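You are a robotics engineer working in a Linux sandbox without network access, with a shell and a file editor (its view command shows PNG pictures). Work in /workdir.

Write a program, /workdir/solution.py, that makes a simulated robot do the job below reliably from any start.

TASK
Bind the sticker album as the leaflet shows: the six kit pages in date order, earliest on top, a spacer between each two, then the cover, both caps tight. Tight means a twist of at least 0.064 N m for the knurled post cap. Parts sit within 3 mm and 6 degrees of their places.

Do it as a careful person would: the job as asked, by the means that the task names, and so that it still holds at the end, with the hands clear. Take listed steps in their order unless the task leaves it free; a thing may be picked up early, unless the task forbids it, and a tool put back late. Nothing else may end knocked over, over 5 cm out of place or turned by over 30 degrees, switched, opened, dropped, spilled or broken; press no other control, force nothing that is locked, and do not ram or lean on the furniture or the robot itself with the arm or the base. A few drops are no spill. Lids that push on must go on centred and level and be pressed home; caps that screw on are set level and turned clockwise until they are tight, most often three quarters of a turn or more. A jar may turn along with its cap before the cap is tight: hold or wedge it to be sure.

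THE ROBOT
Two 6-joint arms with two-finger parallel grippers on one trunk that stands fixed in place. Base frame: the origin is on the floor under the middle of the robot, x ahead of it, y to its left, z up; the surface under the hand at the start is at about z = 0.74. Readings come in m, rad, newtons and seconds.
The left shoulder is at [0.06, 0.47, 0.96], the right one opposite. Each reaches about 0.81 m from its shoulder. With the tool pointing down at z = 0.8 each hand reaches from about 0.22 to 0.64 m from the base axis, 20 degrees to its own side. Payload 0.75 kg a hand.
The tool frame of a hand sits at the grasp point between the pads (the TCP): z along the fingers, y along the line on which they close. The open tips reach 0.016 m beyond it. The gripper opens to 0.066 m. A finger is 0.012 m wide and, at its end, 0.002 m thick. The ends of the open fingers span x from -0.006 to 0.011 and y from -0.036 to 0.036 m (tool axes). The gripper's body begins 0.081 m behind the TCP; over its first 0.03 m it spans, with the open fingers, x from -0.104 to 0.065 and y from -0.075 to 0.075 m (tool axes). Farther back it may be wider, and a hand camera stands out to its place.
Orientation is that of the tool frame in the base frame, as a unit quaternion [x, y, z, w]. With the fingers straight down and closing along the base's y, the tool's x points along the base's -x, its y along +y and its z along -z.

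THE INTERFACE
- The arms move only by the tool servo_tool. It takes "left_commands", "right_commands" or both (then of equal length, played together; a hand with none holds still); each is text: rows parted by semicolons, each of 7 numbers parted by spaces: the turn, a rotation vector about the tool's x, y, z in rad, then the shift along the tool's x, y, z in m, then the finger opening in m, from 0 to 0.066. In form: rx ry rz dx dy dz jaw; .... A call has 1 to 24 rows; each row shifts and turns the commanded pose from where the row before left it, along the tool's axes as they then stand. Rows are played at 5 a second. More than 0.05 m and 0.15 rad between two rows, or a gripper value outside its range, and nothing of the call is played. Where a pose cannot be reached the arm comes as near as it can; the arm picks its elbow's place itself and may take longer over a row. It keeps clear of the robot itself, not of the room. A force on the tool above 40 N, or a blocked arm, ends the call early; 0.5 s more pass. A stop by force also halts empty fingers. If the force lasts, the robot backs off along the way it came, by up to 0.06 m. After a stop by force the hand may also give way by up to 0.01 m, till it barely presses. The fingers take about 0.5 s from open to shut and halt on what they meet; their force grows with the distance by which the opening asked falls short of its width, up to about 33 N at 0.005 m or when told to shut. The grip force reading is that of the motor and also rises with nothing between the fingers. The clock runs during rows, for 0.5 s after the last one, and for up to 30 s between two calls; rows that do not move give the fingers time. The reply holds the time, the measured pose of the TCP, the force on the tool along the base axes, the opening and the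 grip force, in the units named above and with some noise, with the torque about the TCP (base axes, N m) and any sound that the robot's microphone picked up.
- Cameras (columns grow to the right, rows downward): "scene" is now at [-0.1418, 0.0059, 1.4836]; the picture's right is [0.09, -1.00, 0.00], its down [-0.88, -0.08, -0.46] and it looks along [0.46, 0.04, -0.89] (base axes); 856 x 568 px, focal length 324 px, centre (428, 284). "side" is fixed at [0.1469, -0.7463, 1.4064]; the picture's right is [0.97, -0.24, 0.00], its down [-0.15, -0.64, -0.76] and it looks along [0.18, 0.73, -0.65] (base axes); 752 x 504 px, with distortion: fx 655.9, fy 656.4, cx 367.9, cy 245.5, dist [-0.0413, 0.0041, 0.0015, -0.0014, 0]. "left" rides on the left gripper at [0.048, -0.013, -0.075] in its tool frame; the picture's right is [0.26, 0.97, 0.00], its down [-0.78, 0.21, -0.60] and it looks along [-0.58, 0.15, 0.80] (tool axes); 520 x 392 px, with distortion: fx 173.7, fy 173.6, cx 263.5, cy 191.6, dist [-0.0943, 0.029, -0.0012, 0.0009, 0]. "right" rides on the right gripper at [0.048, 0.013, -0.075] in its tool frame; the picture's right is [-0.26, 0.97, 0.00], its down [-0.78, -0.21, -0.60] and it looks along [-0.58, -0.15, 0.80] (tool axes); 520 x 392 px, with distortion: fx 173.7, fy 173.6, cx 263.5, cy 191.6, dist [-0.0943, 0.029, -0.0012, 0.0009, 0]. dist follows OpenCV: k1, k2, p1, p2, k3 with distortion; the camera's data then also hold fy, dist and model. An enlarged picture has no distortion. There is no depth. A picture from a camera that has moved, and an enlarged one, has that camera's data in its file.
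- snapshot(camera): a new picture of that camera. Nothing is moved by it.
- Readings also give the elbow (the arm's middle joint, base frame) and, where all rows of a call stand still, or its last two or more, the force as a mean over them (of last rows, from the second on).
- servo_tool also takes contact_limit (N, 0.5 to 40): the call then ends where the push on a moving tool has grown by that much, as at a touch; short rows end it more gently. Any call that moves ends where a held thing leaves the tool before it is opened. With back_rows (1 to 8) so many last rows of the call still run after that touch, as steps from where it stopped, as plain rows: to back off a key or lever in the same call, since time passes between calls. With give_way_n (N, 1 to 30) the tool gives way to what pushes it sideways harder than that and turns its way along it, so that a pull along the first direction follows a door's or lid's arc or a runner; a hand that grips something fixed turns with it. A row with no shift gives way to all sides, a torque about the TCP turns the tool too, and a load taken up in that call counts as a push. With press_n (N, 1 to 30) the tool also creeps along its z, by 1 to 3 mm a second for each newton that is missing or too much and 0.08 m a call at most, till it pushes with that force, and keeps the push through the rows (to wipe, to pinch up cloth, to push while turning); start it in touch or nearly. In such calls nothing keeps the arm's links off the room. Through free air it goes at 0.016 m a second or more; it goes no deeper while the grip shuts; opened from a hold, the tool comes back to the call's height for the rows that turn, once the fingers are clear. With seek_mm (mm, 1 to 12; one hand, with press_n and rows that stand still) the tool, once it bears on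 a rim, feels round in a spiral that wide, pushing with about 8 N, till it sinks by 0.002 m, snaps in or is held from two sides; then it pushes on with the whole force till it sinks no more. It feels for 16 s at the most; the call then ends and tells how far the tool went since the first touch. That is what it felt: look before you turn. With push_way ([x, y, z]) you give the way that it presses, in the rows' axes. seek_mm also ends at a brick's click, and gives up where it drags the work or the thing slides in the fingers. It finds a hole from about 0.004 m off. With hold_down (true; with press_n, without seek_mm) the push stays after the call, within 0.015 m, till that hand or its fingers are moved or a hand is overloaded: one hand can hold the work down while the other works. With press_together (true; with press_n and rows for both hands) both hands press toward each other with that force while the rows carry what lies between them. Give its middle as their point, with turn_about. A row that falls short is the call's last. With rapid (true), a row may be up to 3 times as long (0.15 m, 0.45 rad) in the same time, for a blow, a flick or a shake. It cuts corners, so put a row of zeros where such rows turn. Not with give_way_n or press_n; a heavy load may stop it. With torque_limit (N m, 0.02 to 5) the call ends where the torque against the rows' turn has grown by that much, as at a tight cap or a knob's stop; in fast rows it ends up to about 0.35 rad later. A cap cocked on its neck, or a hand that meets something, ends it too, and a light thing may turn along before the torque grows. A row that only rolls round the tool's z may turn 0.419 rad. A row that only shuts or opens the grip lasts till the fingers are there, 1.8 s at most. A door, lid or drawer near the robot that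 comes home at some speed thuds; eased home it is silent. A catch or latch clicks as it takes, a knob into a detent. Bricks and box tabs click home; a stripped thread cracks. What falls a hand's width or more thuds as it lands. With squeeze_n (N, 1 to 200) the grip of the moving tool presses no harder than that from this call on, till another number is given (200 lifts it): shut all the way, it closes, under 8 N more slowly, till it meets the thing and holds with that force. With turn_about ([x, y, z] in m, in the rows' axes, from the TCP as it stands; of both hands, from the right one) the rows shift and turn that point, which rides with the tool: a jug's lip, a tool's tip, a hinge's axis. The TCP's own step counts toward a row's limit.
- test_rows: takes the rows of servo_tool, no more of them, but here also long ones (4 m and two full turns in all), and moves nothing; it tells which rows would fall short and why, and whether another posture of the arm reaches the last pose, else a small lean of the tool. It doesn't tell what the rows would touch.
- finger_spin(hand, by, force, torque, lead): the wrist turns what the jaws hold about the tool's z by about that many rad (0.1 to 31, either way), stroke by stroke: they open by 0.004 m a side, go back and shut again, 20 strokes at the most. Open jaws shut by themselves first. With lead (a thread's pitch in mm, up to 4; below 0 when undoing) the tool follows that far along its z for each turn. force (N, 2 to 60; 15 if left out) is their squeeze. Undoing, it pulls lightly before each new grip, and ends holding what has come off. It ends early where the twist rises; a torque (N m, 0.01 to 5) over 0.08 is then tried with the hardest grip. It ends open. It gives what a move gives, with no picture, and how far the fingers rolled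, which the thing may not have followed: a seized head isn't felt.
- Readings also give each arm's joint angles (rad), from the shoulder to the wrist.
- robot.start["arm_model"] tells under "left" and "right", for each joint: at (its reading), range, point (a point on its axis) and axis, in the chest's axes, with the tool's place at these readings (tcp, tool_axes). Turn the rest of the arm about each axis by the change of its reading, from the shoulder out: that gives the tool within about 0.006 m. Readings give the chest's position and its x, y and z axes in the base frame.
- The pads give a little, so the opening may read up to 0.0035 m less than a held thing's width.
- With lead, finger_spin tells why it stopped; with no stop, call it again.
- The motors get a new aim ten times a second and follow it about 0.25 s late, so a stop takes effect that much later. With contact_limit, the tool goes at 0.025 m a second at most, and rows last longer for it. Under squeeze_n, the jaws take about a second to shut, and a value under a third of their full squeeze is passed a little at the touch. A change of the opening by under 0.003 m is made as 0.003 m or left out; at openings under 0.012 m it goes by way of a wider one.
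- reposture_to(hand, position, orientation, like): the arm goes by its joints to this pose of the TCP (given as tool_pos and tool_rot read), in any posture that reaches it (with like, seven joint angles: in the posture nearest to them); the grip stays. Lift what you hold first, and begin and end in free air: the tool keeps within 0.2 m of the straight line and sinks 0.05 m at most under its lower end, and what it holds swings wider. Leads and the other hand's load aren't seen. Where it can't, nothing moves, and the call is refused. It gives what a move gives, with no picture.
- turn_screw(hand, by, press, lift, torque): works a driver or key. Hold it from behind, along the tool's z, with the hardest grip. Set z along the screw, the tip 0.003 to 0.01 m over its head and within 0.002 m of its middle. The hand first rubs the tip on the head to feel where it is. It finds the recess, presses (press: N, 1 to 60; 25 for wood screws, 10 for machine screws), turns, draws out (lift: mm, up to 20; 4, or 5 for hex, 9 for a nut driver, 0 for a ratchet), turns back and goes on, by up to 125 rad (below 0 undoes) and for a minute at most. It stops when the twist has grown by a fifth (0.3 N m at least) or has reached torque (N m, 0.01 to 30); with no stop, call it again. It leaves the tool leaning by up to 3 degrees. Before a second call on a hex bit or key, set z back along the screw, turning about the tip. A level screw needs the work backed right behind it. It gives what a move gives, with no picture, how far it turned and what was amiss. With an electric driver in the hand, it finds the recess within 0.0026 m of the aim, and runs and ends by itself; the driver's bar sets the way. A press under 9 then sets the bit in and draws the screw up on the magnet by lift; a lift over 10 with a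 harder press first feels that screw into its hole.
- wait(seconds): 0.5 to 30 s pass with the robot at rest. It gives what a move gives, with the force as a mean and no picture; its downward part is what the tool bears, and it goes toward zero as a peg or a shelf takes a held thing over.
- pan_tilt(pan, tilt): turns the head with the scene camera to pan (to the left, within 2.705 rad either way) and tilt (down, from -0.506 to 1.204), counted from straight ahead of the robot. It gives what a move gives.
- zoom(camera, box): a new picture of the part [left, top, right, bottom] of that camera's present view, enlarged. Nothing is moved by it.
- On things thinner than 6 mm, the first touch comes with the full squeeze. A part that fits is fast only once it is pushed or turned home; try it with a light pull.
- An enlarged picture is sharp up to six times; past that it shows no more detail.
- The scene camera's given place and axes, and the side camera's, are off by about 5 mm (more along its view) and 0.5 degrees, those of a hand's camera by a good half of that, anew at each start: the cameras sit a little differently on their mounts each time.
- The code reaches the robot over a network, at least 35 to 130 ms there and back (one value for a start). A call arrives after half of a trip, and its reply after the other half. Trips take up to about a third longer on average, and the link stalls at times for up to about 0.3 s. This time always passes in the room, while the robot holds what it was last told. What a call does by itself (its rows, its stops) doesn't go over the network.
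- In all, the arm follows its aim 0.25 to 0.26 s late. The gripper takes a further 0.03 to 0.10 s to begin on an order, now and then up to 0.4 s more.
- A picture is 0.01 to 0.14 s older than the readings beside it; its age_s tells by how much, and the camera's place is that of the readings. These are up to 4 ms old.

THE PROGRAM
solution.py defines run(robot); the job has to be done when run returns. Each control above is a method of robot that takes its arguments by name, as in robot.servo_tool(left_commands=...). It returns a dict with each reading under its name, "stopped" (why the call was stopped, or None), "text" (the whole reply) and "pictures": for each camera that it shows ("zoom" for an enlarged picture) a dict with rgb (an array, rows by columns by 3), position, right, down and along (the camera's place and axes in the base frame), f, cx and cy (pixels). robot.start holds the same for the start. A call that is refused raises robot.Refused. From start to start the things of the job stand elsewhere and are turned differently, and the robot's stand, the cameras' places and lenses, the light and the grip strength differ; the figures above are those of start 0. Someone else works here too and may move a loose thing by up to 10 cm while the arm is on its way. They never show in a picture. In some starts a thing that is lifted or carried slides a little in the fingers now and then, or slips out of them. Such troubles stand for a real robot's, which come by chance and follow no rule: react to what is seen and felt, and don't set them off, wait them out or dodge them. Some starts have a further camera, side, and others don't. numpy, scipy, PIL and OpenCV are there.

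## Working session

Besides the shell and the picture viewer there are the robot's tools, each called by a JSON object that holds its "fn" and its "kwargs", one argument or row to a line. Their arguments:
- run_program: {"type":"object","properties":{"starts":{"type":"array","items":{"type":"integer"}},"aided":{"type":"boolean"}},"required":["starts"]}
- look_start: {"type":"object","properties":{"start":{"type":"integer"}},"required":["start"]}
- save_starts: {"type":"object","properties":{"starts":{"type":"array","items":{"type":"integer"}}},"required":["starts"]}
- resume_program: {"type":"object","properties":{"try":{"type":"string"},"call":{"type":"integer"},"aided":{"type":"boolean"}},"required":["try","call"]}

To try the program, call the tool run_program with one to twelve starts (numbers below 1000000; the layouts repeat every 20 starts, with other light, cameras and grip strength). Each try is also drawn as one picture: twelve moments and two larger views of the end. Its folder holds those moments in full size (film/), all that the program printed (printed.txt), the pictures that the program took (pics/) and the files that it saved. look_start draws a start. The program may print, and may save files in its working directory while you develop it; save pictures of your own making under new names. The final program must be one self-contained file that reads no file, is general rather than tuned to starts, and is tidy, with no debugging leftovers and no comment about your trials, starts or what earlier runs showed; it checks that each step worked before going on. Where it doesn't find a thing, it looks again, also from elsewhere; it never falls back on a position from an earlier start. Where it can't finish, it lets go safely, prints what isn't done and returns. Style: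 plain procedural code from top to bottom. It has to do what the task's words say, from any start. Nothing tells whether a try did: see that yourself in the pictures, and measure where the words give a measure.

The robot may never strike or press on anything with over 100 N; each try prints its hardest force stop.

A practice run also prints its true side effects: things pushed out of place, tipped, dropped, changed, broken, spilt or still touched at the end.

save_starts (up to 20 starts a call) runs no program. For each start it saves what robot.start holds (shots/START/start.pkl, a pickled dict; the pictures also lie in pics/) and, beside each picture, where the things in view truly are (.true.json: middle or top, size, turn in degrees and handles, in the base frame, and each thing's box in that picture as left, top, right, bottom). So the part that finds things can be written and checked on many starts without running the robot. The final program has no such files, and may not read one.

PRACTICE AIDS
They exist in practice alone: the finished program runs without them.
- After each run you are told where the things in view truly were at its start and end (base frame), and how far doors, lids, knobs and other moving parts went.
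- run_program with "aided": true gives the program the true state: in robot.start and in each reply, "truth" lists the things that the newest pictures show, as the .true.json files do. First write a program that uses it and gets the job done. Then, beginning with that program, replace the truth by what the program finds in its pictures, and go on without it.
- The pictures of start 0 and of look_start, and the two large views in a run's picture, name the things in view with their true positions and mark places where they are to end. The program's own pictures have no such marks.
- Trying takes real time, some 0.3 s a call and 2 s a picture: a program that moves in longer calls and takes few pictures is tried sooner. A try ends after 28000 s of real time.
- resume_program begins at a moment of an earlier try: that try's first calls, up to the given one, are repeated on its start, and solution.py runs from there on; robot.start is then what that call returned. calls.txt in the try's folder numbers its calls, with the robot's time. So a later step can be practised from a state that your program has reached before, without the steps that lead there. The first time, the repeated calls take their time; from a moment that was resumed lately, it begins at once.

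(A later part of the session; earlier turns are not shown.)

```bash
cd /workdir; cat dev/a_geom.py dev/b_vis.py
```

```text
"""Bind the sticker album: pages and spacers onto the posts, then the cover, then both caps.

Poses are 4 x 4 matrices in the base frame, lengths are in metres. The frame of a flat part
lies on its underside, midway between its two holes, with x toward the hinge end.
"""
import cv2
import numpy as np
from scipy.ndimage import gaussian_filter1d
from scipy.optimize import linear_sum_assignment, nnls
from scipy.spatial.transform import Rotation

MM = 0.001
DEG = np.pi / 180

# The kit: each page's date (month, day), colour and the place of its index tab.
PAGES = {
    "red": ((8, 29), (190, 55, 52), 23.3 * MM),
    "blue": ((9, 5), (50, 92, 185), 14.0 * MM),
    "brown": ((9, 26), (115, 75, 45), 4.6 * MM),
    "orange": ((10, 17), (230, 128, 42), -4.6 * MM),
    "purple": ((10, 24), (122, 72, 165), -14.0 * MM),
    "green": ((12, 5), (72, 150, 70), -23.3 * MM),
}
WHITE, BLACK, MAT, WOOD, YELLOW = (230, 226, 220), (60, 58, 60), (68, 86, 114), (195, 165, 115), (235, 190, 50)
PANELS = [(-41.0, -16.8, -23.9, 23.9), (-76.2, -46.7, -22.2, 22.2),
          (-110.15, -80.7, -22.2, 22.2), (-144.25, -114.9, -22.2, 22.2)]
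COVER_LABEL = (-50.1, -23.85, -23.05, 23.05)
FLOWERS = [(-70.5, 14.5, 9.0, 4.0), (-87.5, -12.5, 13.0, 6.5), (-122.5, 8.0, 19.5, 9.5)]
STOPS = [(-161, -137, 29.5, 35.9), (-161, -137, -35.9, -29.5), (-21, 3, 29.5, 35.9), (-21, 3, -35.9, -29.5),
         (-177.3, -169.6, -20, 20), (11.4, 18.4, -20, 20)]
MAT_Z = 0.749                    # top of the board
MAT_HALF = (0.160, 0.360)
JIG_ON_MAT = (0.129, -0.044)     # where the stops put the middle between the posts
LEAFLET_X = 0.190                # the leaflet's foot, from the middle of the mat
HOLE_Y = 19 * MM
POST_TOP = 40 * MM               # above the board
RISER = 8 * MM
CAP_RADIUS, CAP_HEIGHT = 8 * MM, 13.5 * MM


# ---------------------------------------------------------------- poses

def rot(vector):
    return Rotation.from_rotvec(vector).as_matrix()


def rotvec(matrix):
    return Rotation.from_matrix(matrix[:3, :3]).as_rotvec()


def pose(position=(0, 0, 0), turn=(0, 0, 0)):
    T = np.eye(4)
    T[:3, :3] = rot(turn) if np.ndim(turn) == 1 else turn
    T[:3, 3] = position
    return T


def flat(x, y, z, yaw=0.0):
    return pose((x, y, z), (0, 0, yaw))


def inv(T):
    return pose(-T[:3, :3].T @ T[:3, 3], T[:3, :3].T)


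def apply(T, points):
    return np.asarray(points, float) @ T[:3, :3].T + T[:3, 3]


def yaw_of(T):
    return np.arctan2(T[1, 0], T[0, 0])


def tilt_of(T):
    return np.arccos(np.clip(T[2, 2], -1, 1))


def gap(A, B):
    """Shift and turn, along the base axes, that take pose B to pose A."""
    return np.r_[A[:3, 3] - B[:3, 3], rotvec(A[:3, :3] @ B[:3, :3].T)]


def nudged(T, step):
    return pose(T[:3, 3] + step[:3], rot(step[3:]) @ T[:3, :3])


def wrap(angle):
    return (angle + np.pi) % (2 * np.pi) - np.pi


class Unfinished(Exception):
    """The job can't be carried on."""


class Setback(Exception):
    """A step went wrong and has to be tried again."""


# ---------------------------------------------------------------- what the parts look like
# An edge is a row of: middle (3), half its length (3), the way across it (3), its sort.
# Brightness falls along the way across a white or wooden edge; a grid line is a bright ridge.

WHITE_EDGE, WOOD_EDGE, GRID_LINE, ANY_EDGE = range(4)


def box_edges(box, z, sort, corner=0.0, piece=11.0):
    x0, x1, y0, y1 = box
    rows = []
    for axis, low, high, sides in ((0, x0, x1, (y0, y1)), (1, y0, y1, (x0, x1))):
        ends = np.linspace(low + corner, high - corner, max(1, round((high - low) / piece)) + 1)
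        for a, b in zip(ends, ends[1:]):
            for side, way in zip(sides, (-1, 1)):
                row = np.zeros(10)
                row[[axis, 1 - axis, 2, 3 + axis]] = np.array([(a + b) / 2, side, z, 0.45 * (b - a)]) * MM
                row[7 - axis], row[9] = way, sort
                rows.append(row)
    return np.array(rows)


def ring_edges(y, z, radius, sort, angles):
    return np.array([np.r_[np.array([radius * c, y + radius * s, z, -0.7 * s, 0.7 * c, 0]) * MM, -c, -s, 0, sort]
                     for c, s in zip(np.cos(np.radians(angles)), np.sin(np.radians(angles)))])


def hole_edges(z, sort, angles=range(0, 360, 45)):
    return np.vstack([ring_edges(y / MM, z, 2.97, sort, angles) for y in (-HOLE_Y, HOLE_Y)])


def shaded_spacer_edges():
    """A spacer in the hand's shadow, seen from its -x side: top, near lower edge, and the holes' far lower rims."""
    lower = box_edges((-10, 10, -28, 28), 0, ANY_EDGE, 0.5, 8.0)
    return np.vstack([box_edges((-10, 10, -28, 28), 3, ANY_EDGE, 0.5, 8.0), lower[lower[:, 6] < 0],
                      hole_edges(3, ANY_EDGE, range(0, 360, 30)), hole_edges(0, ANY_EDGE, (-25, 0, 25))])


def cap_edges():
    """A cap seen from its -x side: the upper rim and the near part of the lower rim."""
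    return np.vstack([ring_edges(0, 12, 7.95, ANY_EDGE, range(0, 360, 15)), ring_edges(0, 0, 7.95, ANY_EDGE, range(120, 241, 10))])


def grid_edges():
    along_y = [[x, y, 0, 0, 0.0075, 0, 1, 0, 0, GRID_LINE]
               for x in np.linspace(-0.14, 0.14, 15) for y in np.linspace(-0.33, 0.33, 34)]
    along_x = [[x, y, 0, 0.0075, 0, 0, 0, 1, 0, GRID_LINE]
               for x in np.linspace(-0.13, 0.13, 14) for y in np.linspace(-0.34, 0.34, 35)]
    return np.array(along_y + along_x)


def moved_edges(T, edges):
    R = T[:3, :3].T
    return np.hstack([apply(T, edges[:, :3]), edges[:, 3:6] @ R, edges[:, 6:9] @ R, edges[:, 9:]])


EDGES = {
    "page": np.vstack([box_edges(panel, 4, WHITE_EDGE, 2.0) for panel in PANELS]),
    "cover": box_edges(COVER_LABEL, 3, WHITE_EDGE, 3.0, 5.0),
    "spacer": np.vstack([box_edges((-10, 10, -28, 28), 3, WHITE_EDGE, 0.5, 6.0), hole_edges(3, WHITE_EDGE)]),
    "shaded spacer": shaded_spacer_edges(),
    "cap": cap_edges(),
    "board": np.vstack([grid_edges()] + [moved_edges(flat(*JIG_ON_MAT, 0), box_edges(stop, 2.5, WOOD_EDGE, 0.5, 12.0))
                                         for stop in STOPS]),
}
OUTLINE = {"page": (-167, 11, -28, 28, 4), "cover": (-155, 11, -29, 29, 3), "spacer": (-10, 10, -28, 28, 3),
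           "back": (-169, 11, -29, 29, 3), "cap": (-8, 8, -8, 8, 14)}


def kind_of(name):
    return "page" if name in PAGES else name.split()[0]


def inside(box, x, y, margin=0.0):
    return (x > box[0] - margin) & (x < box[1] + margin) & (y > box[2] - margin) & (y < box[3] + margin)


def paint(name, x, y):
    """Colour of a part's top at places x, y (mm, its own frame); NaN where the part isn't."""
    kind = kind_of(name)
    colour = np.full(x.shape + (3,), np.nan, np.float32)
    if kind == "page":
        tab = PAGES[name][2] / MM
        colour[inside((-154, 11, -28, 28), x, y) | inside((-167, -153, tab - 4.5, tab + 4.5), x, y)] = PAGES[name][1]
        for panel in PANELS:
            colour[inside(panel, x, y)] = WHITE
    elif kind == "cover":
        colour[inside(OUTLINE[kind], x, y)] = BLACK
        colour[inside(COVER_LABEL, x, y)] = WHITE
        for cx, cy, outer, inner in FLOWERS:
            radius = np.hypot(x - cx, y - cy)
            colour[(radius < outer) & (radius > inner)] = YELLOW
    elif kind == "spacer":
        colour[inside(OUTLINE[kind], x, y)] = WHITE
        colour[np.hypot(x, abs(y) - HOLE_Y / MM) < 3] = BLACK
    elif kind == "back":
        colour[inside(OUTLINE[kind], x, y)] = BLACK
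        for stop in STOPS:
            colour[inside(stop, x, y)] = WOOD
    return colour


# ---------------------------------------------------------------- pictures

def view_of(picture):
    axes = np.array([picture["right"], picture["down"], picture["along"]], float).T
    u, _, vt = np.linalg.svd(axes)
    return {"rgb": picture["rgb"].astype(np.float32), "read": pose(picture["position"], u @ vt),
            "f": np.array([picture["f"], picture.get("fy", picture["f"])]),
            "c": np.array([picture["cx"], picture["cy"]]) - 0.5, "dist": picture.get("dist")}


def project(view, points):
    """Pixels of points given in the camera's frame; far outside the picture if behind it."""
    depth = np.maximum(points[..., 2], 1e-4)
    x, y = np.clip(points[..., 0] / depth, -9, 9), np.clip(points[..., 1] / depth, -9, 9)
    if view["dist"] is not None:
        k1, k2, p1, p2, k3 = view["dist"]
        r = x * x + y * y
        g = 1 + r * (k1 + r * (k2 + r * k3))
        x, y = x * g + 2 * p1 * x * y + p2 * (r + 2 * x * x), y * g + p1 * (r + 2 * y * y) + 2 * p2 * x * y
    return np.stack([x, y], -1) * view["f"] + view["c"]


def in_picture(view, pixels, margin=1):
    height, width = view["rgb"].shape[:2]
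    return inside((margin, width - 1 - margin, margin, height - 1 - margin), pixels[..., 0], pixels[..., 1])


def sample(image, pixels):
    table = np.clip(pixels, -1e4, 1e4).astype(np.float32).reshape(len(pixels), -1, 2)
    values = cv2.remap(image, table, None, cv2.INTER_LINEAR)
    return values.reshape(pixels.shape[:-1] + image.shape[2:])


def hidden(points, eye, blockers):
    """Which points the eye can't see because the top of one of the (kind, pose) blockers is in the way."""
    result = np.zeros(len(points), bool)
    for kind, T in blockers:
        local, origin = apply(inv(T), points) / MM, apply(inv(T), eye) / MM
        for z in (0, OUTLINE[kind][4]):
            share = (z - origin[2]) / np.minimum(local[:, 2] - origin[2], -1e-6)
            hit = origin + (local - origin) * share[:, None]
            result |= (local[:, 2] < OUTLINE[kind][4] - 1) & (share > 0) & inside(OUTLINE[kind], hit[:, 0], hit[:, 1], 2.0)
    return result


def measure_edges(view, edges, reach):
    """Look for each edge (camera frame) within reach of where it is expected.

    Gives which edges were in view, which were found, their pixels, their normals and a sigma.
    """
    middle, half, across, sort = edges[:, :3], edges[:, 3:6], edges[:, 6:9], edges[:, 9]
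    centre = project(view, middle)
    along = (project(view, middle + half) - project(view, middle - half)) / 2
    normal = along[:, ::-1] * [1, -1] / np.maximum(np.linalg.norm(along, axis=1), 1e-9)[:, None]
    scale = ((project(view, middle + across * MM) - centre) * normal).sum(1)
    normal, scale = normal * np.sign(scale)[:, None], abs(scale)
    grid = sort == GRID_LINE
    span = np.maximum(reach / MM * scale, 2.0)
    step = np.maximum(np.maximum(span / 13, 0.5), grid * 0.25 * scale)
    shown = in_picture(view, centre + along, 3) & in_picture(view, centre - along, 3) & (scale > np.where(grid, 0.45, 0.2))
    found, pixels = shown.copy(), centre.copy()
    if shown.any():
        ticks = np.arange(-20, 21)
        offsets = step[shown, None] * ticks
        patch = sample(view["rgb"], centre[shown, None, None] + normal[shown, None, None] * offsets[..., None, None]
                       + along[shown, None, None] * np.linspace(-1, 1, 12)[:, None])
        level = np.choose(sort[shown, None, None].astype(int), [patch.min(3), patch[..., 0], patch.mean(3), 0]).mean(2) + 8
        change = np.linalg.norm(gaussian_filter1d(patch.mean(2), 1.4, axis=1, order=1, mode="nearest"), axis=2)
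        fall = -gaussian_filter1d((level / 255) ** 1.8, 1.4, axis=1, order=1, mode="nearest")
        ridge = gaussian_filter1d(np.log(level), 1.2, axis=1) - gaussian_filter1d(np.log(level), 3.5, axis=1)
        matlike = ((patch[..., 2] > patch[..., 0] + 6) & (patch[..., 2] < 2.6 * patch[..., 0] + 10)).mean(2) > 0.9
        ridge[cv2.erode(matlike.astype(np.uint8), np.ones((1, 13))) == 0] = -1
        response = np.choose(sort[shown, None].astype(int), [fall, fall, ridge, change])
        peak = np.where(abs(offsets) <= span[shown, None], response, -1e9).argmax(1).clip(5, 35)
        rows = np.arange(len(peak))
        a, b, c = (response[rows, peak + k] for k in (-1, 0, 1))
        pixels[shown] += normal[shown] * (step[shown] * (peak - 20 + 0.5 * (a - c) / np.minimum(a - 2 * b + c, -1e-9)))[:, None]
        before, after = level[rows, peak - 4], level[rows, peak + 4]
        falls = (before > 1.25 * after) & (before - after > 18)
        stands_out = (b > 0.004) & (np.minimum(a, c) > -1) & (abs(np.log(before / after)) < 0.12)
        clear = np.choose(sort[shown].astype(int), [falls, falls, stands_out, b > 2.0])
        found[shown] = clear & (b >= a) & (b >= c)
        shown[shown] = found[shown] | np.where(grid[shown], matlike[:, 14:27].all(1), (level.max(1) > 45) | (sort[shown] == ANY_EDGE))
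    sigma = np.where(grid, np.hypot(0.35, 0.35 * scale), np.hypot(0.2, 0.1 * scale))
    return shown, found, pixels, normal, sigma, scale


def fit_edges(views, edges, T, spread, reaches, prior=None):
    """Refine T, the pose of a set of edges in the camera's frame.

    The pose is varied along its own axes, about its own origin; spread is the sigma of the prior
    pose in these six, or their covariance. Gives the pose, its covariance, and which edges were in view and which fitted.
    """
    prior = T if prior is None else prior
    stiffness = np.linalg.inv(spread) if np.ndim(spread) == 2 else np.diag(1 / np.asarray(spread) ** 2)
    for reach in reaches:
        seen = [measure_edges(view, moved_edges(T, edges), reach) for view in views]
        for narrowing in (1.0, 0.6, 0.35, 0.2, 0.2):
            H, g = stiffness.copy(), np.zeros(6)
            off = inv(T) @ prior
            g += stiffness @ np.r_[off[:3, 3], rotvec(off)]
            fitted = np.zeros(len(edges), bool)
            for view, (_, found, pixels, normal, sigma, scale) in zip(views, seen):
                points = edges[found, :3]
                base = project(view, apply(T, points))
                miss = ((pixels[found] - base) * normal[found]).sum(1)
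                shifts = [np.broadcast_to(e, points.shape) for e in np.eye(3)] + [np.cross(e, points) for e in np.eye(3)]
                J = np.stack([((project(view, apply(T, points + 1e-5 * s)) - base) * normal[found]).sum(1) / 1e-5
                              for s in shifts], 1)
                width = np.maximum(2 * sigma[found], narrowing * 0.5 * reach / MM * scale[found])
                weight = 1 / (1 + (miss / width) ** 2) ** 2 / sigma[found] ** 2
                H += J.T @ (J * weight[:, None])
                g += J.T @ (weight * miss)
                fitted[np.flatnonzero(found)[abs(miss) < 2.5 * sigma[found]]] = True
            step = np.linalg.solve(H, g)
            T = T @ pose(step[:3], step[3:])
    return T, np.linalg.inv(H), np.any([s[0] for s in seen], 0), fitted


def colour_features(rgb):
    """Whiteness, red against green and yellow against blue."""
    r, g, b = np.moveaxis(rgb, -1, 0)
    return np.stack([rgb.min(-1), r - g, (r + g) / 2 - b], -1)


def search_colours(view, points, colours, T, spread, rounds=14):
    """Rough pose of coloured points in the camera's frame, by a random search that narrows round T."""
    image = cv2.GaussianBlur(view["rgb"], (0, 0), 1.5)
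    image = np.dstack([colour_features(image), image.max(2)]).astype(np.float32)
    dark = 0.22 * np.percentile(image[..., 3], 90)
    wanted = colour_features(colours)
    chance = np.random.default_rng(0)
    mean, cover = np.zeros(6), np.diag(np.asarray(spread) ** 2)
    for number in range(rounds):
        steps = chance.multivariate_normal(mean, cover, 900 if number == 0 else 250)
        moved = points @ np.swapaxes(rot(steps[:, 3:]), 1, 2) + steps[:, None, :3]
        pixels = project(view, apply(T, moved))
        values = sample(image, pixels)
        weight = (in_picture(view, pixels) & (values[..., 3] > dark))[..., None].astype(np.float32)
        count = weight.sum(1, keepdims=True) + 1e-6
        a = (values[..., :3] - (values[..., :3] * weight).sum(1, keepdims=True) / count) * weight
        b = (wanted - (wanted * weight).sum(1, keepdims=True) / count) * weight
        score = (a * b).sum((1, 2)) / np.sqrt((a * a).sum((1, 2)) * (b * b).sum((1, 2)) + 1e-6)
        score -= 0.003 * ((steps / spread) ** 2).sum(1)
        best = steps[np.argsort(-score)[:30]]
        mean, cover = best.mean(0), 1.5 * np.cov(best.T) + 0.1 * cover
    return T @ pose(mean[:3], mean[3:]), score.max()
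```

```bash
cd /workdir; cat dev/c_arm.py dev/d_look.py
```

```text
# ---------------------------------------------------------------- the arms
# An arm is steered by its "tips" frame: the tool's axes, at the middle between the fingertips.

JOINTS = [0, 1, 3, 4, 5, 6]
OPEN = 0.066
DOWN = np.diag([-1.0, 1.0, -1.0])
DEAD_BAND = np.array([2.5, 19.0, 8.0, 4.5, 4.5, 4.5]) * 1e-3      # half of each joint's friction lag, rad
SAG = np.array([0.0, 19.0, 8.0, 0.0, 0.0, 0.0]) * 1e-3            # the joint's mean offset from its aim
STIFFNESS = np.array([250.0, 250.0, 250.0, 28.0, 28.0, 28.0])     # N m per rad
WRIST_REACH = 0.597
LOCAL_ERROR = np.array([0.5 * MM] * 3 + [0.12 * DEG] * 3)


def make_arm(start, name):
    model = start["arm_model"][name]
    chest = np.array(start["chest position"])
    axes = np.array(model["axis"])[JOINTS]
    arm = {"name": name, "at": np.array(model["at"])[JOINTS], "range": np.array(model["range"])[JOINTS],
           "axes": axes / np.linalg.norm(axes, axis=1)[:, None], "points": np.array(model["point"])[JOINTS] + chest,
           "home": pose(chest + model["tcp"], Rotation.from_matrix(np.transpose(model["tool_axes"])).as_matrix()),
           "way": np.zeros(6), "lag": np.array([SAG + DEAD_BAND, SAG - DEAD_BAND]), "jaw": OPEN, "held": None, "tips": pose((0.003, 0, 0.016)),
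           "known": False, "parked": False}
    note_readings(arm, start)
    arm["aim"] = arm["read"]
    # Errors of the readings: joint offsets, camera mount, stand, and a rest that changes from place to place.
    arm["error"] = np.zeros(24)
    arm["doubt"] = np.diag(np.r_[[0.01] * 3, 0.03, 0.02, 0.08, [0.003] * 3, [0.008] * 3,
                                 [0.012] * 3, [0.008] * 3, LOCAL_ERROR] ** 2)
    arm["last_look"] = arm["read"]
    return arm


def forward(arm, q):
    """Tool pose and Jacobian at joint angles q."""
    T, axes, points = np.eye(4), [], []
    for axis, point, turn in zip(arm["axes"], arm["points"], rot(arm["axes"] * (q - arm["at"])[:, None])):
        axes.append(T[:3, :3] @ axis)
        points.append(apply(T, point))
        T = T @ pose(point - turn @ point, turn)
    T = T @ arm["home"]
    return T, np.vstack([np.cross(axes, T[:3, 3] - np.array(points)).T, np.transpose(axes)])


def joints_for(arm, T, q):
    for _ in range(30):
        now, J = forward(arm, q)
        miss = gap(T, now)
        if abs(miss).max() < 2e-6:
            break
        step = np.linalg.solve(J.T @ J + 1e-7 * np.eye(6), J.T @ miss)
        q = q + step * min(1.0, 0.3 / abs(step).max())
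        q[2] = max(q[2], 0.1)
    return q


def note_readings(arm, reply):
    name = arm["name"]
    arm["read"] = pose(reply[name + "_tool_pos"], Rotation.from_quat(reply[name + "_tool_rot"]).as_matrix())
    arm["q"] = joints_for(arm, arm["read"], np.array(reply[name + "_joint angles"])[JOINTS])
    arm["width"] = reply[name + "_gripper_width"]
    arm["force"] = np.array(reply[name + "_contact_force"])
    arm["torque"] = np.array(reply[name + "_torque"])


def error_map(arm, q):
    """How the errors of the readings shift and turn the tool at joint angles q."""
    T, J = forward(arm, q)
    stand = np.eye(6)
    stand[:3, 3:] = np.cross(np.eye(3), T[:3, 3] - (0.45, 0.0, MAT_Z)).T
    return np.hstack([J, np.kron(np.eye(2), T[:3, :3]), stand, np.eye(6)])


def true_tool(arm):
    return nudged(arm["read"], error_map(arm, arm["q"]) @ arm["error"])


def tips_of(arm):
    return true_tool(arm) @ arm["tips"]


def camera_of(arm):
    return true_tool(arm) @ arm["mount"]


def joints_at(arm, tips, q):
    """The joint readings at which the fingertips truly have this pose."""
    tool = tips @ inv(arm["tips"])
    for _ in range(2):
        q = joints_for(arm, nudged(tool, -error_map(arm, q) @ arm["error"]), q)
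    return q


def learn_error(arm, tool, doubt):
    """Kalman update from a true tool pose that was seen with this covariance."""
    keep = np.ones(24)
    keep[18:] = np.exp(-np.linalg.norm(gap(arm["read"], arm["last_look"]) * [1, 1, 1, 0.2, 0.2, 0.2]) / 0.1 - 0.1)
    x = arm["error"] * keep
    P = arm["doubt"] * np.outer(keep, keep) + np.diag((1 - keep ** 2) * np.r_[np.zeros(18), LOCAL_ERROR] ** 2)
    A = error_map(arm, arm["q"])
    gain = P @ A.T @ np.linalg.inv(A @ P @ A.T + doubt)
    arm["error"] = x + gain @ (gap(tool, arm["read"]) - A @ x)
    arm["doubt"] = P - gain @ A @ P
    arm["last_look"], arm["known"] = arm["read"], True


def note_move(job, arm, aim, reply):
    """Take in the reply to a move. Gives the reason if the robot stopped early."""
    for each in job["arms"]:
        note_readings(each, reply)
    arm["aim"], arm["parked"] = aim, False
    if reply["stopped"]:
        print(arm["name"], "arm stopped:", reply["stopped"])
        arm["aim"], arm["way"] = arm["read"], np.zeros(6)
    return reply["stopped"]


def send(job, arm, aims, **options):
    """Play commanded tool poses as rows. Gives the reason if the robot stopped early."""
    for first in range(0, len(aims), 24):
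        batch = [arm["aim"], *aims[first:first + 24]]
        steps = [inv(a) @ b for a, b in zip(batch, batch[1:])]
        rows = "; ".join(" ".join("%.7f" % v for v in [*rotvec(step), *step[:3, 3], arm["jaw"]]) for step in steps)
        stop = note_move(job, arm, batch[-1], job["robot"].servo_tool(**{arm["name"] + "_commands": rows}, **options))
        if stop:
            return stop
    return None


def joint_aim(arm, q, before, push=(0, 0, 0)):
    """The aim that takes the joints from before to q: it leads by their friction lag and by what gives the tool this push (N)."""
    arm["way"] = np.clip(arm["way"] + (q - before) / 0.003, -1, 1)
    lag = (arm["lag"] * (1 + np.outer([-1, 1], arm["way"])) / 2).sum(0)
    return q - lag + push @ forward(arm, q)[1][:3] / STIFFNESS


def follow(job, arm, path, push=(0, 0, 0), grip_first=False):
    """Move through joint angles."""
    if any(q[2] < 0.25 or (q < arm["range"][:, 0]).any() or (q > arm["range"][:, 1] + 0.02).any() for q in path):
        raise Setback("the %s arm does not reach there" % arm["name"])
    aims, last = [arm["aim"]] * grip_first, arm["aim"]
    for before, q in zip([arm["q"], *path], path):
        aim = forward(arm, joint_aim(arm, q, before, push))[0]
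        whole = gap(aim, last)
        count = int(max(np.linalg.norm(whole[:3]) / 0.048, np.linalg.norm(whole[3:]) / 0.145)) + 1
        aims += [nudged(last, whole * (k + 1) / count) for k in range(count)]
        last = aim
    return send(job, arm, aims)


def step_to(job, arm, q):
    """Make a short move straight in the joints, which ends more exactly than rows do."""
    aim = joint_aim(arm, q, arm["q"])
    T = forward(arm, aim)[0]
    try:
        reply = job["robot"].reposture_to(hand=arm["name"], position=T[:3, 3].tolist(), like=np.insert(aim, 2, 0).tolist(),
                                          orientation=Rotation.from_matrix(T[:3, :3]).as_quat().tolist())
    except job["robot"].Refused:
        print("! refused")  #dbg
        return send(job, arm, [nudged(arm["aim"], gap(T, arm["aim"]) * share) for share in (0.33, 0.66, 1)])
    return note_move(job, arm, T, reply) or note_move(job, arm, T, job["robot"].wait(seconds=0.5))


def line(arm, waypoints, step):
    """Joint angles along straight lines from where the fingertips are through these poses."""
    path, here, q = [], tips_of(arm), arm["q"]
    for there in waypoints:
        whole = gap(there, here)
        count = int(max(np.linalg.norm(whole[:3]) / step, np.linalg.norm(whole[3:]) / 0.11)) + 1
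        for k in range(count):
            q = joints_at(arm, nudged(here, whole * (k + 1) / count), q)
            path.append(q)
        here = there
    return path


def move(job, arm, *waypoints, step=0.03):
    return follow(job, arm, line(arm, waypoints, step))


def raised(T, height):
    return nudged(T, np.array([0, 0, height, 0, 0, 0]))


def at_height(T, z):
    return raised(T, z - T[2, 3])


def settle(job, arm, tips, trust=0.8):
    """Come down to a pose with every joint sliding, which ends far more exactly than a small step does.

    In backing off for this the shoulder goes first, so that the hand doesn't dip.
    """
    q = joints_at(arm, tips, arm["q"])
    sinking = q - joints_at(arm, raised(tips, 0.010), q)
    way = np.where(abs(sinking) > 0.002, np.sign(sinking), [1, 1, -1, 1, -1, 1])
    back = sinking + way * [0.010, 0.012, 0.014, 0.020, 0.020, 0.020]
    climb = forward(arm, q)[1][2]
    back[1] -= max(0.011 + climb @ back, 0.0) / climb[1]
    lifted = arm["q"].copy()
    lifted[1] = min(lifted[1], q[1] - back[1])
    stop = follow(job, arm, [lifted, q - back, q - back]) or step_to(job, arm, q)
    if not stop:
        arm["lag"] = arm["lag"] + trust * np.clip(arm["q"] - q, -0.03, 0.03)
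    return stop


def set_jaw(job, arm, opening, **options):
    arm["jaw"] = opening
    return send(job, arm, [arm["aim"]] * 2, **options)


def leaning(yaw, pitch):
    """Tool axes with the fingers closing across the heading yaw and the wrist leaning back from it."""
    return rot([0, 0, yaw]) @ rot([0, -pitch, 0]) @ DOWN


def park(job, arm):
    if not arm["parked"]:
        here = tips_of(arm)
        side = np.sign(arm["points"][0, 1])
        move(job, arm, at_height(here, max(here[2, 3], MAT_Z + 0.11)), pose((0.27, 0.5 * side, 0.97), DOWN), step=0.04)
        arm["parked"] = True


# ---------------------------------------------------------------- looking

SURVEY_BOX = (-0.21, 0.23, -0.46, 0.46)      # what is searched, from the middle of the mat


def snapshot(job, camera):
    return view_of(job["robot"].snapshot(camera=camera)["pictures"][camera])


def zoom(job, camera, points):
    """An enlarged picture of these points, given in the camera's frame."""
    wide = job["wide"][camera]
    height, width = wide["rgb"].shape[:2]
    pixels = np.clip(project(wide, np.asarray(points)), 0, (width - 1, height - 1))
    half = np.maximum(np.ptp(pixels, axis=0) / 2, (width / 14, height / 14))
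    middle = np.clip((pixels.min(0) + pixels.max(0)) / 2, half, (width, height) - half)
    box = [int(v) for v in (*(middle - half), *(middle + half))]
    return view_of(job["robot"].zoom(camera=camera, box=box)["pictures"]["zoom"])


def corners(box, z=0.0):
    return np.array([[x, y, z] for x in box[:2] for y in box[2:4]])


def top_view(views, camera, frame, box, size):
    """The pictures redrawn as if seen from above, on the plane of frame; rows run along y, columns along x."""
    x, y = np.meshgrid(np.arange(box[0], box[1], size), np.arange(box[2], box[3], size))
    points = apply(inv(camera) @ frame, np.dstack([x, y, 0 * x]))
    total, count = np.zeros(x.shape + (3,), np.float32), np.zeros(x.shape + (1,), np.float32)
    for view in views:
        pixels = project(view, points)
        blur = 0.35 * np.linalg.norm(np.diff(pixels, axis=1)[len(x) // 2, x.shape[1] // 2]) + 0.1
        shown = in_picture(view, pixels)[..., None]
        total += sample(cv2.GaussianBlur(view["rgb"], (0, 0), blur), pixels) * shown
        count += shown
    return total / np.maximum(count, 1)


def board_pictures(job, name, camera):
    x0, x1, y0, y1 = SURVEY_BOX
    return [zoom(job, name, apply(inv(camera) @ job["board"], corners(half))) for half in ((x0, x1, y0, 0.01), (x0, x1, -0.01, y1))]


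def fit_board(job, views, camera, spread):
    """The board's pose in the camera's frame, or None."""
    T, _, _, fitted = fit_edges(views, EDGES["board"], inv(camera) @ job["board"], spread, (0.007, 0.004, 0.002, 0.0015))
    return T if fitted.sum() > 150 and fitted[EDGES["board"][:, 9] == WOOD_EDGE].mean() > 0.3 else None


def find_board(job):
    """Find the blue mat with the scene camera, and that camera's true pose over it."""
    robot = job["robot"]
    for pan, tilt in ((0.0, 0.92), (0.25, 0.8), (-0.25, 1.05)):
        robot.pan_tilt(pan=pan, tilt=tilt)
        view = job["wide"]["scene"] = snapshot(job, "scene")
        box, size = (0.15, 0.95, -0.7, 0.7), 0.002
        red, _, blue = np.moveaxis(top_view([view], view["read"], flat(0, 0, MAT_Z), box, size), 2, 0)
        mask = cv2.morphologyEx(((blue > 1.2 * red + 4) & (blue > 35)).astype(np.uint8), cv2.MORPH_OPEN, np.ones((3, 3)))
        outlines = cv2.findContours(mask, cv2.RETR_EXTERNAL, cv2.CHAIN_APPROX_SIMPLE)[0]
        if not outlines:
            continue
        rim = cv2.boxPoints(cv2.minAreaRect(max(outlines, key=cv2.contourArea))) * size + (box[0], box[2])
        short = min(rim[1] - rim[0], rim[2] - rim[1], key=np.linalg.norm)
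        yaw = np.arctan(short[1] / short[0])
        job["board"] = flat(*rim.mean(0), MAT_Z, yaw) @ flat(np.linalg.norm(short) / 2 - MAT_HALF[0], 0, 0)
        views = board_pictures(job, "scene", view["read"])
        T = fit_board(job, views, view["read"], [0.01] * 3 + [0.7 * DEG] * 3)
        if T is not None:
            seen = view["read"] @ T
            job["board"] = flat(seen[0, 3], seen[1, 3], MAT_Z, yaw_of(seen))
            job["scene"] = job["board"] @ inv(T)
            job["back"] = job["board"] @ flat(*JIG_ON_MAT, 0)
            job["marks"] = [moved_edges(job["board"], EDGES["board"])]
            return views
    raise Unfinished("the board was not found")


def matches(image, name, size, count):
    """The best places (score, x, y, yaw) of a part's pattern in a top view of SURVEY_BOX."""
    kind = kind_of(name)
    x0, x1, _, y1, _ = OUTLINE[kind]
    middle = (x0 + x1) / 2
    radius = int(np.hypot((x1 - x0) / 2 + 6, y1 + 6) * MM / size) + 1
    u, v = np.meshgrid(*[np.arange(-radius, radius + 1) * size / MM] * 2)
    channels = slice(0, 3 if kind == "cover" else 1)
    features = colour_features(image)[..., channels]
    energy = (features ** 2).sum(2)
    best, best_yaw = np.full(image.shape[:2], -1.0), np.zeros(image.shape[:2])
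    for yaw in np.arange(0, 180 if kind == "spacer" else 360, 4) * DEG:
        x, y = middle + u * np.cos(yaw) + v * np.sin(yaw), v * np.cos(yaw) - u * np.sin(yaw)
        mask = inside(OUTLINE[kind], x, y, 5 if kind == "spacer" else 0).astype(np.float32)
        colour = paint(name, x, y)
        pattern = colour_features(np.where(np.isnan(colour), np.float32(MAT), colour))[..., channels]
        pattern = (pattern - pattern[mask > 0].mean(0)) * mask[..., None]
        product, spread = 0, cv2.filter2D(energy, -1, mask)
        for k in range(pattern.shape[2]):
            product = product + cv2.filter2D(features[..., k], -1, pattern[..., k])
            spread -= cv2.filter2D(features[..., k], -1, mask) ** 2 / mask.sum()
        score = product / np.sqrt((pattern ** 2).sum() * (np.maximum(spread, 0) + 200 * mask.sum()))
        best_yaw[score > best] = yaw
        best = np.maximum(best, score)
    places = []
    for _ in range(count):
        row, column = np.unravel_index(best.argmax(), best.shape)
        yaw = wrap(best_yaw[row, column])
        centre = flat(SURVEY_BOX[0] + column * size, SURVEY_BOX[2] + row * size, 0, yaw)
        places.append((best[row, column], centre @ flat(-middle * MM, 0, 0)))
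        cv2.circle(best, (int(column), int(row)), int(0.014 / size), -1, -1)
    return places


def fit_flat_part(views, camera, kind, T, spread, reaches=(0.004, 0.002, 0.001)):
    """Refine a part's pose T. Gives the pose, which of its edges fitted, and their share of those in view."""
    centre = flat(EDGES[kind][:, 0].mean(), 0, 0)
    seen, _, shown, fitted = fit_edges(views, moved_edges(inv(centre), EDGES[kind]), inv(camera) @ T @ centre, spread, reaches)
    return camera @ seen @ inv(centre), fitted, fitted.sum() / max(shown.sum(), 1)


def frame_colour(views, camera, T):
    """A page's colour between its white panels, as a share of their white."""
    border = [[x, y, 4] for x in (-14.5, -43.8, -78.4, -112.5, -149) for y in range(-20, 21, 5)]
    white = [[x, y, 4] for x in (-49, -74, -83, -108, -117, -142) for y in range(-16, 17, 4)]
    found = []
    for points in (border, white):
        pixels = [project(view, apply(inv(camera) @ T, np.array(points) * MM)) for view in views]
        found.append(np.median(np.vstack([sample(view["rgb"], p[:, None])[in_picture(view, p), 0]
                                          for view, p in zip(views, pixels)]), axis=0))
    return found[0] / found[1]


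def hue_and_value(share):
    return np.r_[(share - share.mean()) / np.linalg.norm(share - share.mean()), share.max()]


def over_posts(job, camera, T):
    """A pose seen from afar, slid along the line of sight to the posts' line, in the back cover's frame."""
    ray = inv(job["back"])[:3, :3] @ (T[:3, 3] - camera[:3, 3])
    local = inv(job["back"]) @ T
    return nudged(local, np.r_[-ray * local[0, 3] / ray[0], 0, 0, 0])


def on_posts(job, camera, T):
    local = over_posts(job, camera, T)
    return abs(local[1, 3]) < 0.004 and -0.002 < local[2, 3] < POST_TOP and abs(local[1, 0]) < 0.08


def centre_of(name, T):
    return apply(T, (sum(OUTLINE[kind_of(name)][:2]) / 2 * MM, 0, 0))


def covered(points, margin, things):
    """Which points lie over or under one of the things, each a (name, pose)."""
    result = np.zeros(points.shape[:-1], bool)
    for name, T in things:
        local = apply(inv(T), points) / MM
        result |= inside(OUTLINE[kind_of(name)], local[..., 0], local[..., 1], margin / MM)
    return result


def levelled(job, views, camera, name, T):
    """Depth is what a far camera sees worst: put a part that lies level onto its riser or onto the mat."""
    middle = centre_of(name, T)
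    on_riser = not job["risers"] or any(np.linalg.norm(centre_of(*riser)[:2] - middle[:2]) < 0.012 for riser in job["risers"])
    z = MAT_Z + RISER * on_riser
    if tilt_of(T) > 2 * DEG or abs(middle[2] - z) > 0.0055:
        return T
    ray = middle - camera[:3, 3]
    guess = flat(*(T[:3, 3] + ray * (z - middle[2]) / ray[2])[:2], z, yaw_of(T))
    return fit_flat_part(views, camera, kind_of(name), guess, [0.004, 0.004, 1e-5, 1e-4, 1e-4, 0.05], (0.002, 0.001))[0]


def find_flat_parts(job, views, camera):
    """Poses of the pages, the cover and the spacers that lie about, by kind."""
    size = 0.002
    image = top_view(views, camera, raised(job["board"], 0.010), SURVEY_BOX, size)
    found = {"page": [], "cover": [], "spacer": []}
    for name, count in (("red", 20), ("cover", 3), ("spacer", 12)):
        kind = kind_of(name)
        tries = []
        for score, place in matches(image, name, size, count):
            if score > 0.45 and centre_of(name, place)[0] < LEAFLET_X - 0.015:
                guess = raised(job["board"] @ place, RISER - 0.001)
                turned = guess @ flat(2 * EDGES[kind][:, 0].mean(), 0, 0, np.pi)
                for T in (guess, turned) if kind == "page" else (guess,):
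                    T, fitted, share = fit_flat_part(views, camera, kind, T, [0.004, 0.004, 0.004, 0.02, 0.02, 0.05])
                    tries.append((fitted.mean() + 0.2 * score, T, fitted, share))
        for _, T, fitted, share in sorted(tries, key=lambda t: -t[0]):
            taken = covered(apply(T, EDGES[kind][:, :3]), 0.003, [(name, U) for U in found[kind]])
            if share > 0.5 and (fitted & ~taken).mean() > 0.35:
                found[kind].append(T)
    return {kind: [levelled(job, views, camera, kind, T) for T in poses if not on_posts(job, camera, T)]
            for kind, poses in found.items()}


def find_caps(job, views, camera, others):
    """Rough places of the brass caps that stand about."""
    size, frame = 0.001, raised(job["board"], CAP_HEIGHT / 2)
    red, green, blue = np.moveaxis(top_view(views, camera, frame, SURVEY_BOX, size), 2, 0)
    x, y = np.meshgrid(np.arange(*SURVEY_BOX[:2], size), np.arange(*SURVEY_BOX[2:], size))
    points = apply(frame, np.dstack([x, y, 0 * x]))
    behind = hidden(points.reshape(-1, 3), camera[:3, 3], [(kind_of(name), T) for name, T in job["bound"].items()])
    free = ~covered(points, 0.006, others) & ~behind.reshape(x.shape) & (x < LEAFLET_X)
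    brass = (blue < 0.55 * green) & (green > 0.62 * red) & (green < red) & (red > 30) & free
    shape = cv2.getStructuringElement(cv2.MORPH_ELLIPSE, (21, 17)).astype(np.float32)
    ring = np.pad(shape, 6) / shape.sum() * 1.4 - 0.4 / shape.sum()
    score = cv2.filter2D(brass.astype(np.float32), -1, ring)
    caps = []
    while score.max() > 0.35 and len(caps) < 2:
        row, column = np.unravel_index(score.argmax(), score.shape)
        print("cap score", score.max())  #dbg
        caps.append(job["board"] @ flat(x[row, column], y[row, column], 0))
        cv2.circle(score, (int(column), int(row)), 14, 0, -1)
    return caps


def find_parts(job, views, camera):
    """The poses of all loose parts in these pictures, by name; the pages are told apart by their colours."""
    loose = find_flat_parts(job, views, camera)
    parts = {"cover": T for T in loose["cover"][:1]}
    parts.update({"spacer %d" % k: T for k, T in enumerate(loose["spacer"])})
    names = [name for name in PAGES if name not in job["bound"]]
    if loose["page"] and names:
        cost = [[np.linalg.norm(hue_and_value(frame_colour(views, camera, T))
                                - hue_and_value(np.divide(PAGES[name][1], WHITE))) ** 2 for name in names] for T in loose["page"]]
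        parts.update({names[n]: loose["page"][p] for p, n in zip(*linear_sum_assignment(cost)) if cost[p][n] < 0.4})
    job["risers"] = job["risers"] or list(parts.items())
    caps = find_caps(job, views, camera, [("back", job["back"]), *parts.items()])
    parts.update({"cap %d" % k: T for k, T in enumerate(caps)})
    print("  parts", "; ".join("%s %s %s" % (n, ((inv(job["board"]) @ T)[:3, 3] / MM).round(), (rotvec(inv(job["board"]) @ T) / DEG).round()) for n, T in parts.items()))  #dbg
    return parts


def survey(job):
    """Find all loose parts anew with the scene camera."""
    for arm in job["arms"]:
        park(job, arm)
    views = board_pictures(job, "scene", job["scene"])
    T = fit_board(job, views, job["scene"], [0.003, 0.003, 1e-5, 1e-5, 1e-5, 0.5 * DEG])
    if T is not None:
        job["scene"] = job["board"] @ inv(T)
    job["parts"] = find_parts(job, views, job["scene"])
```

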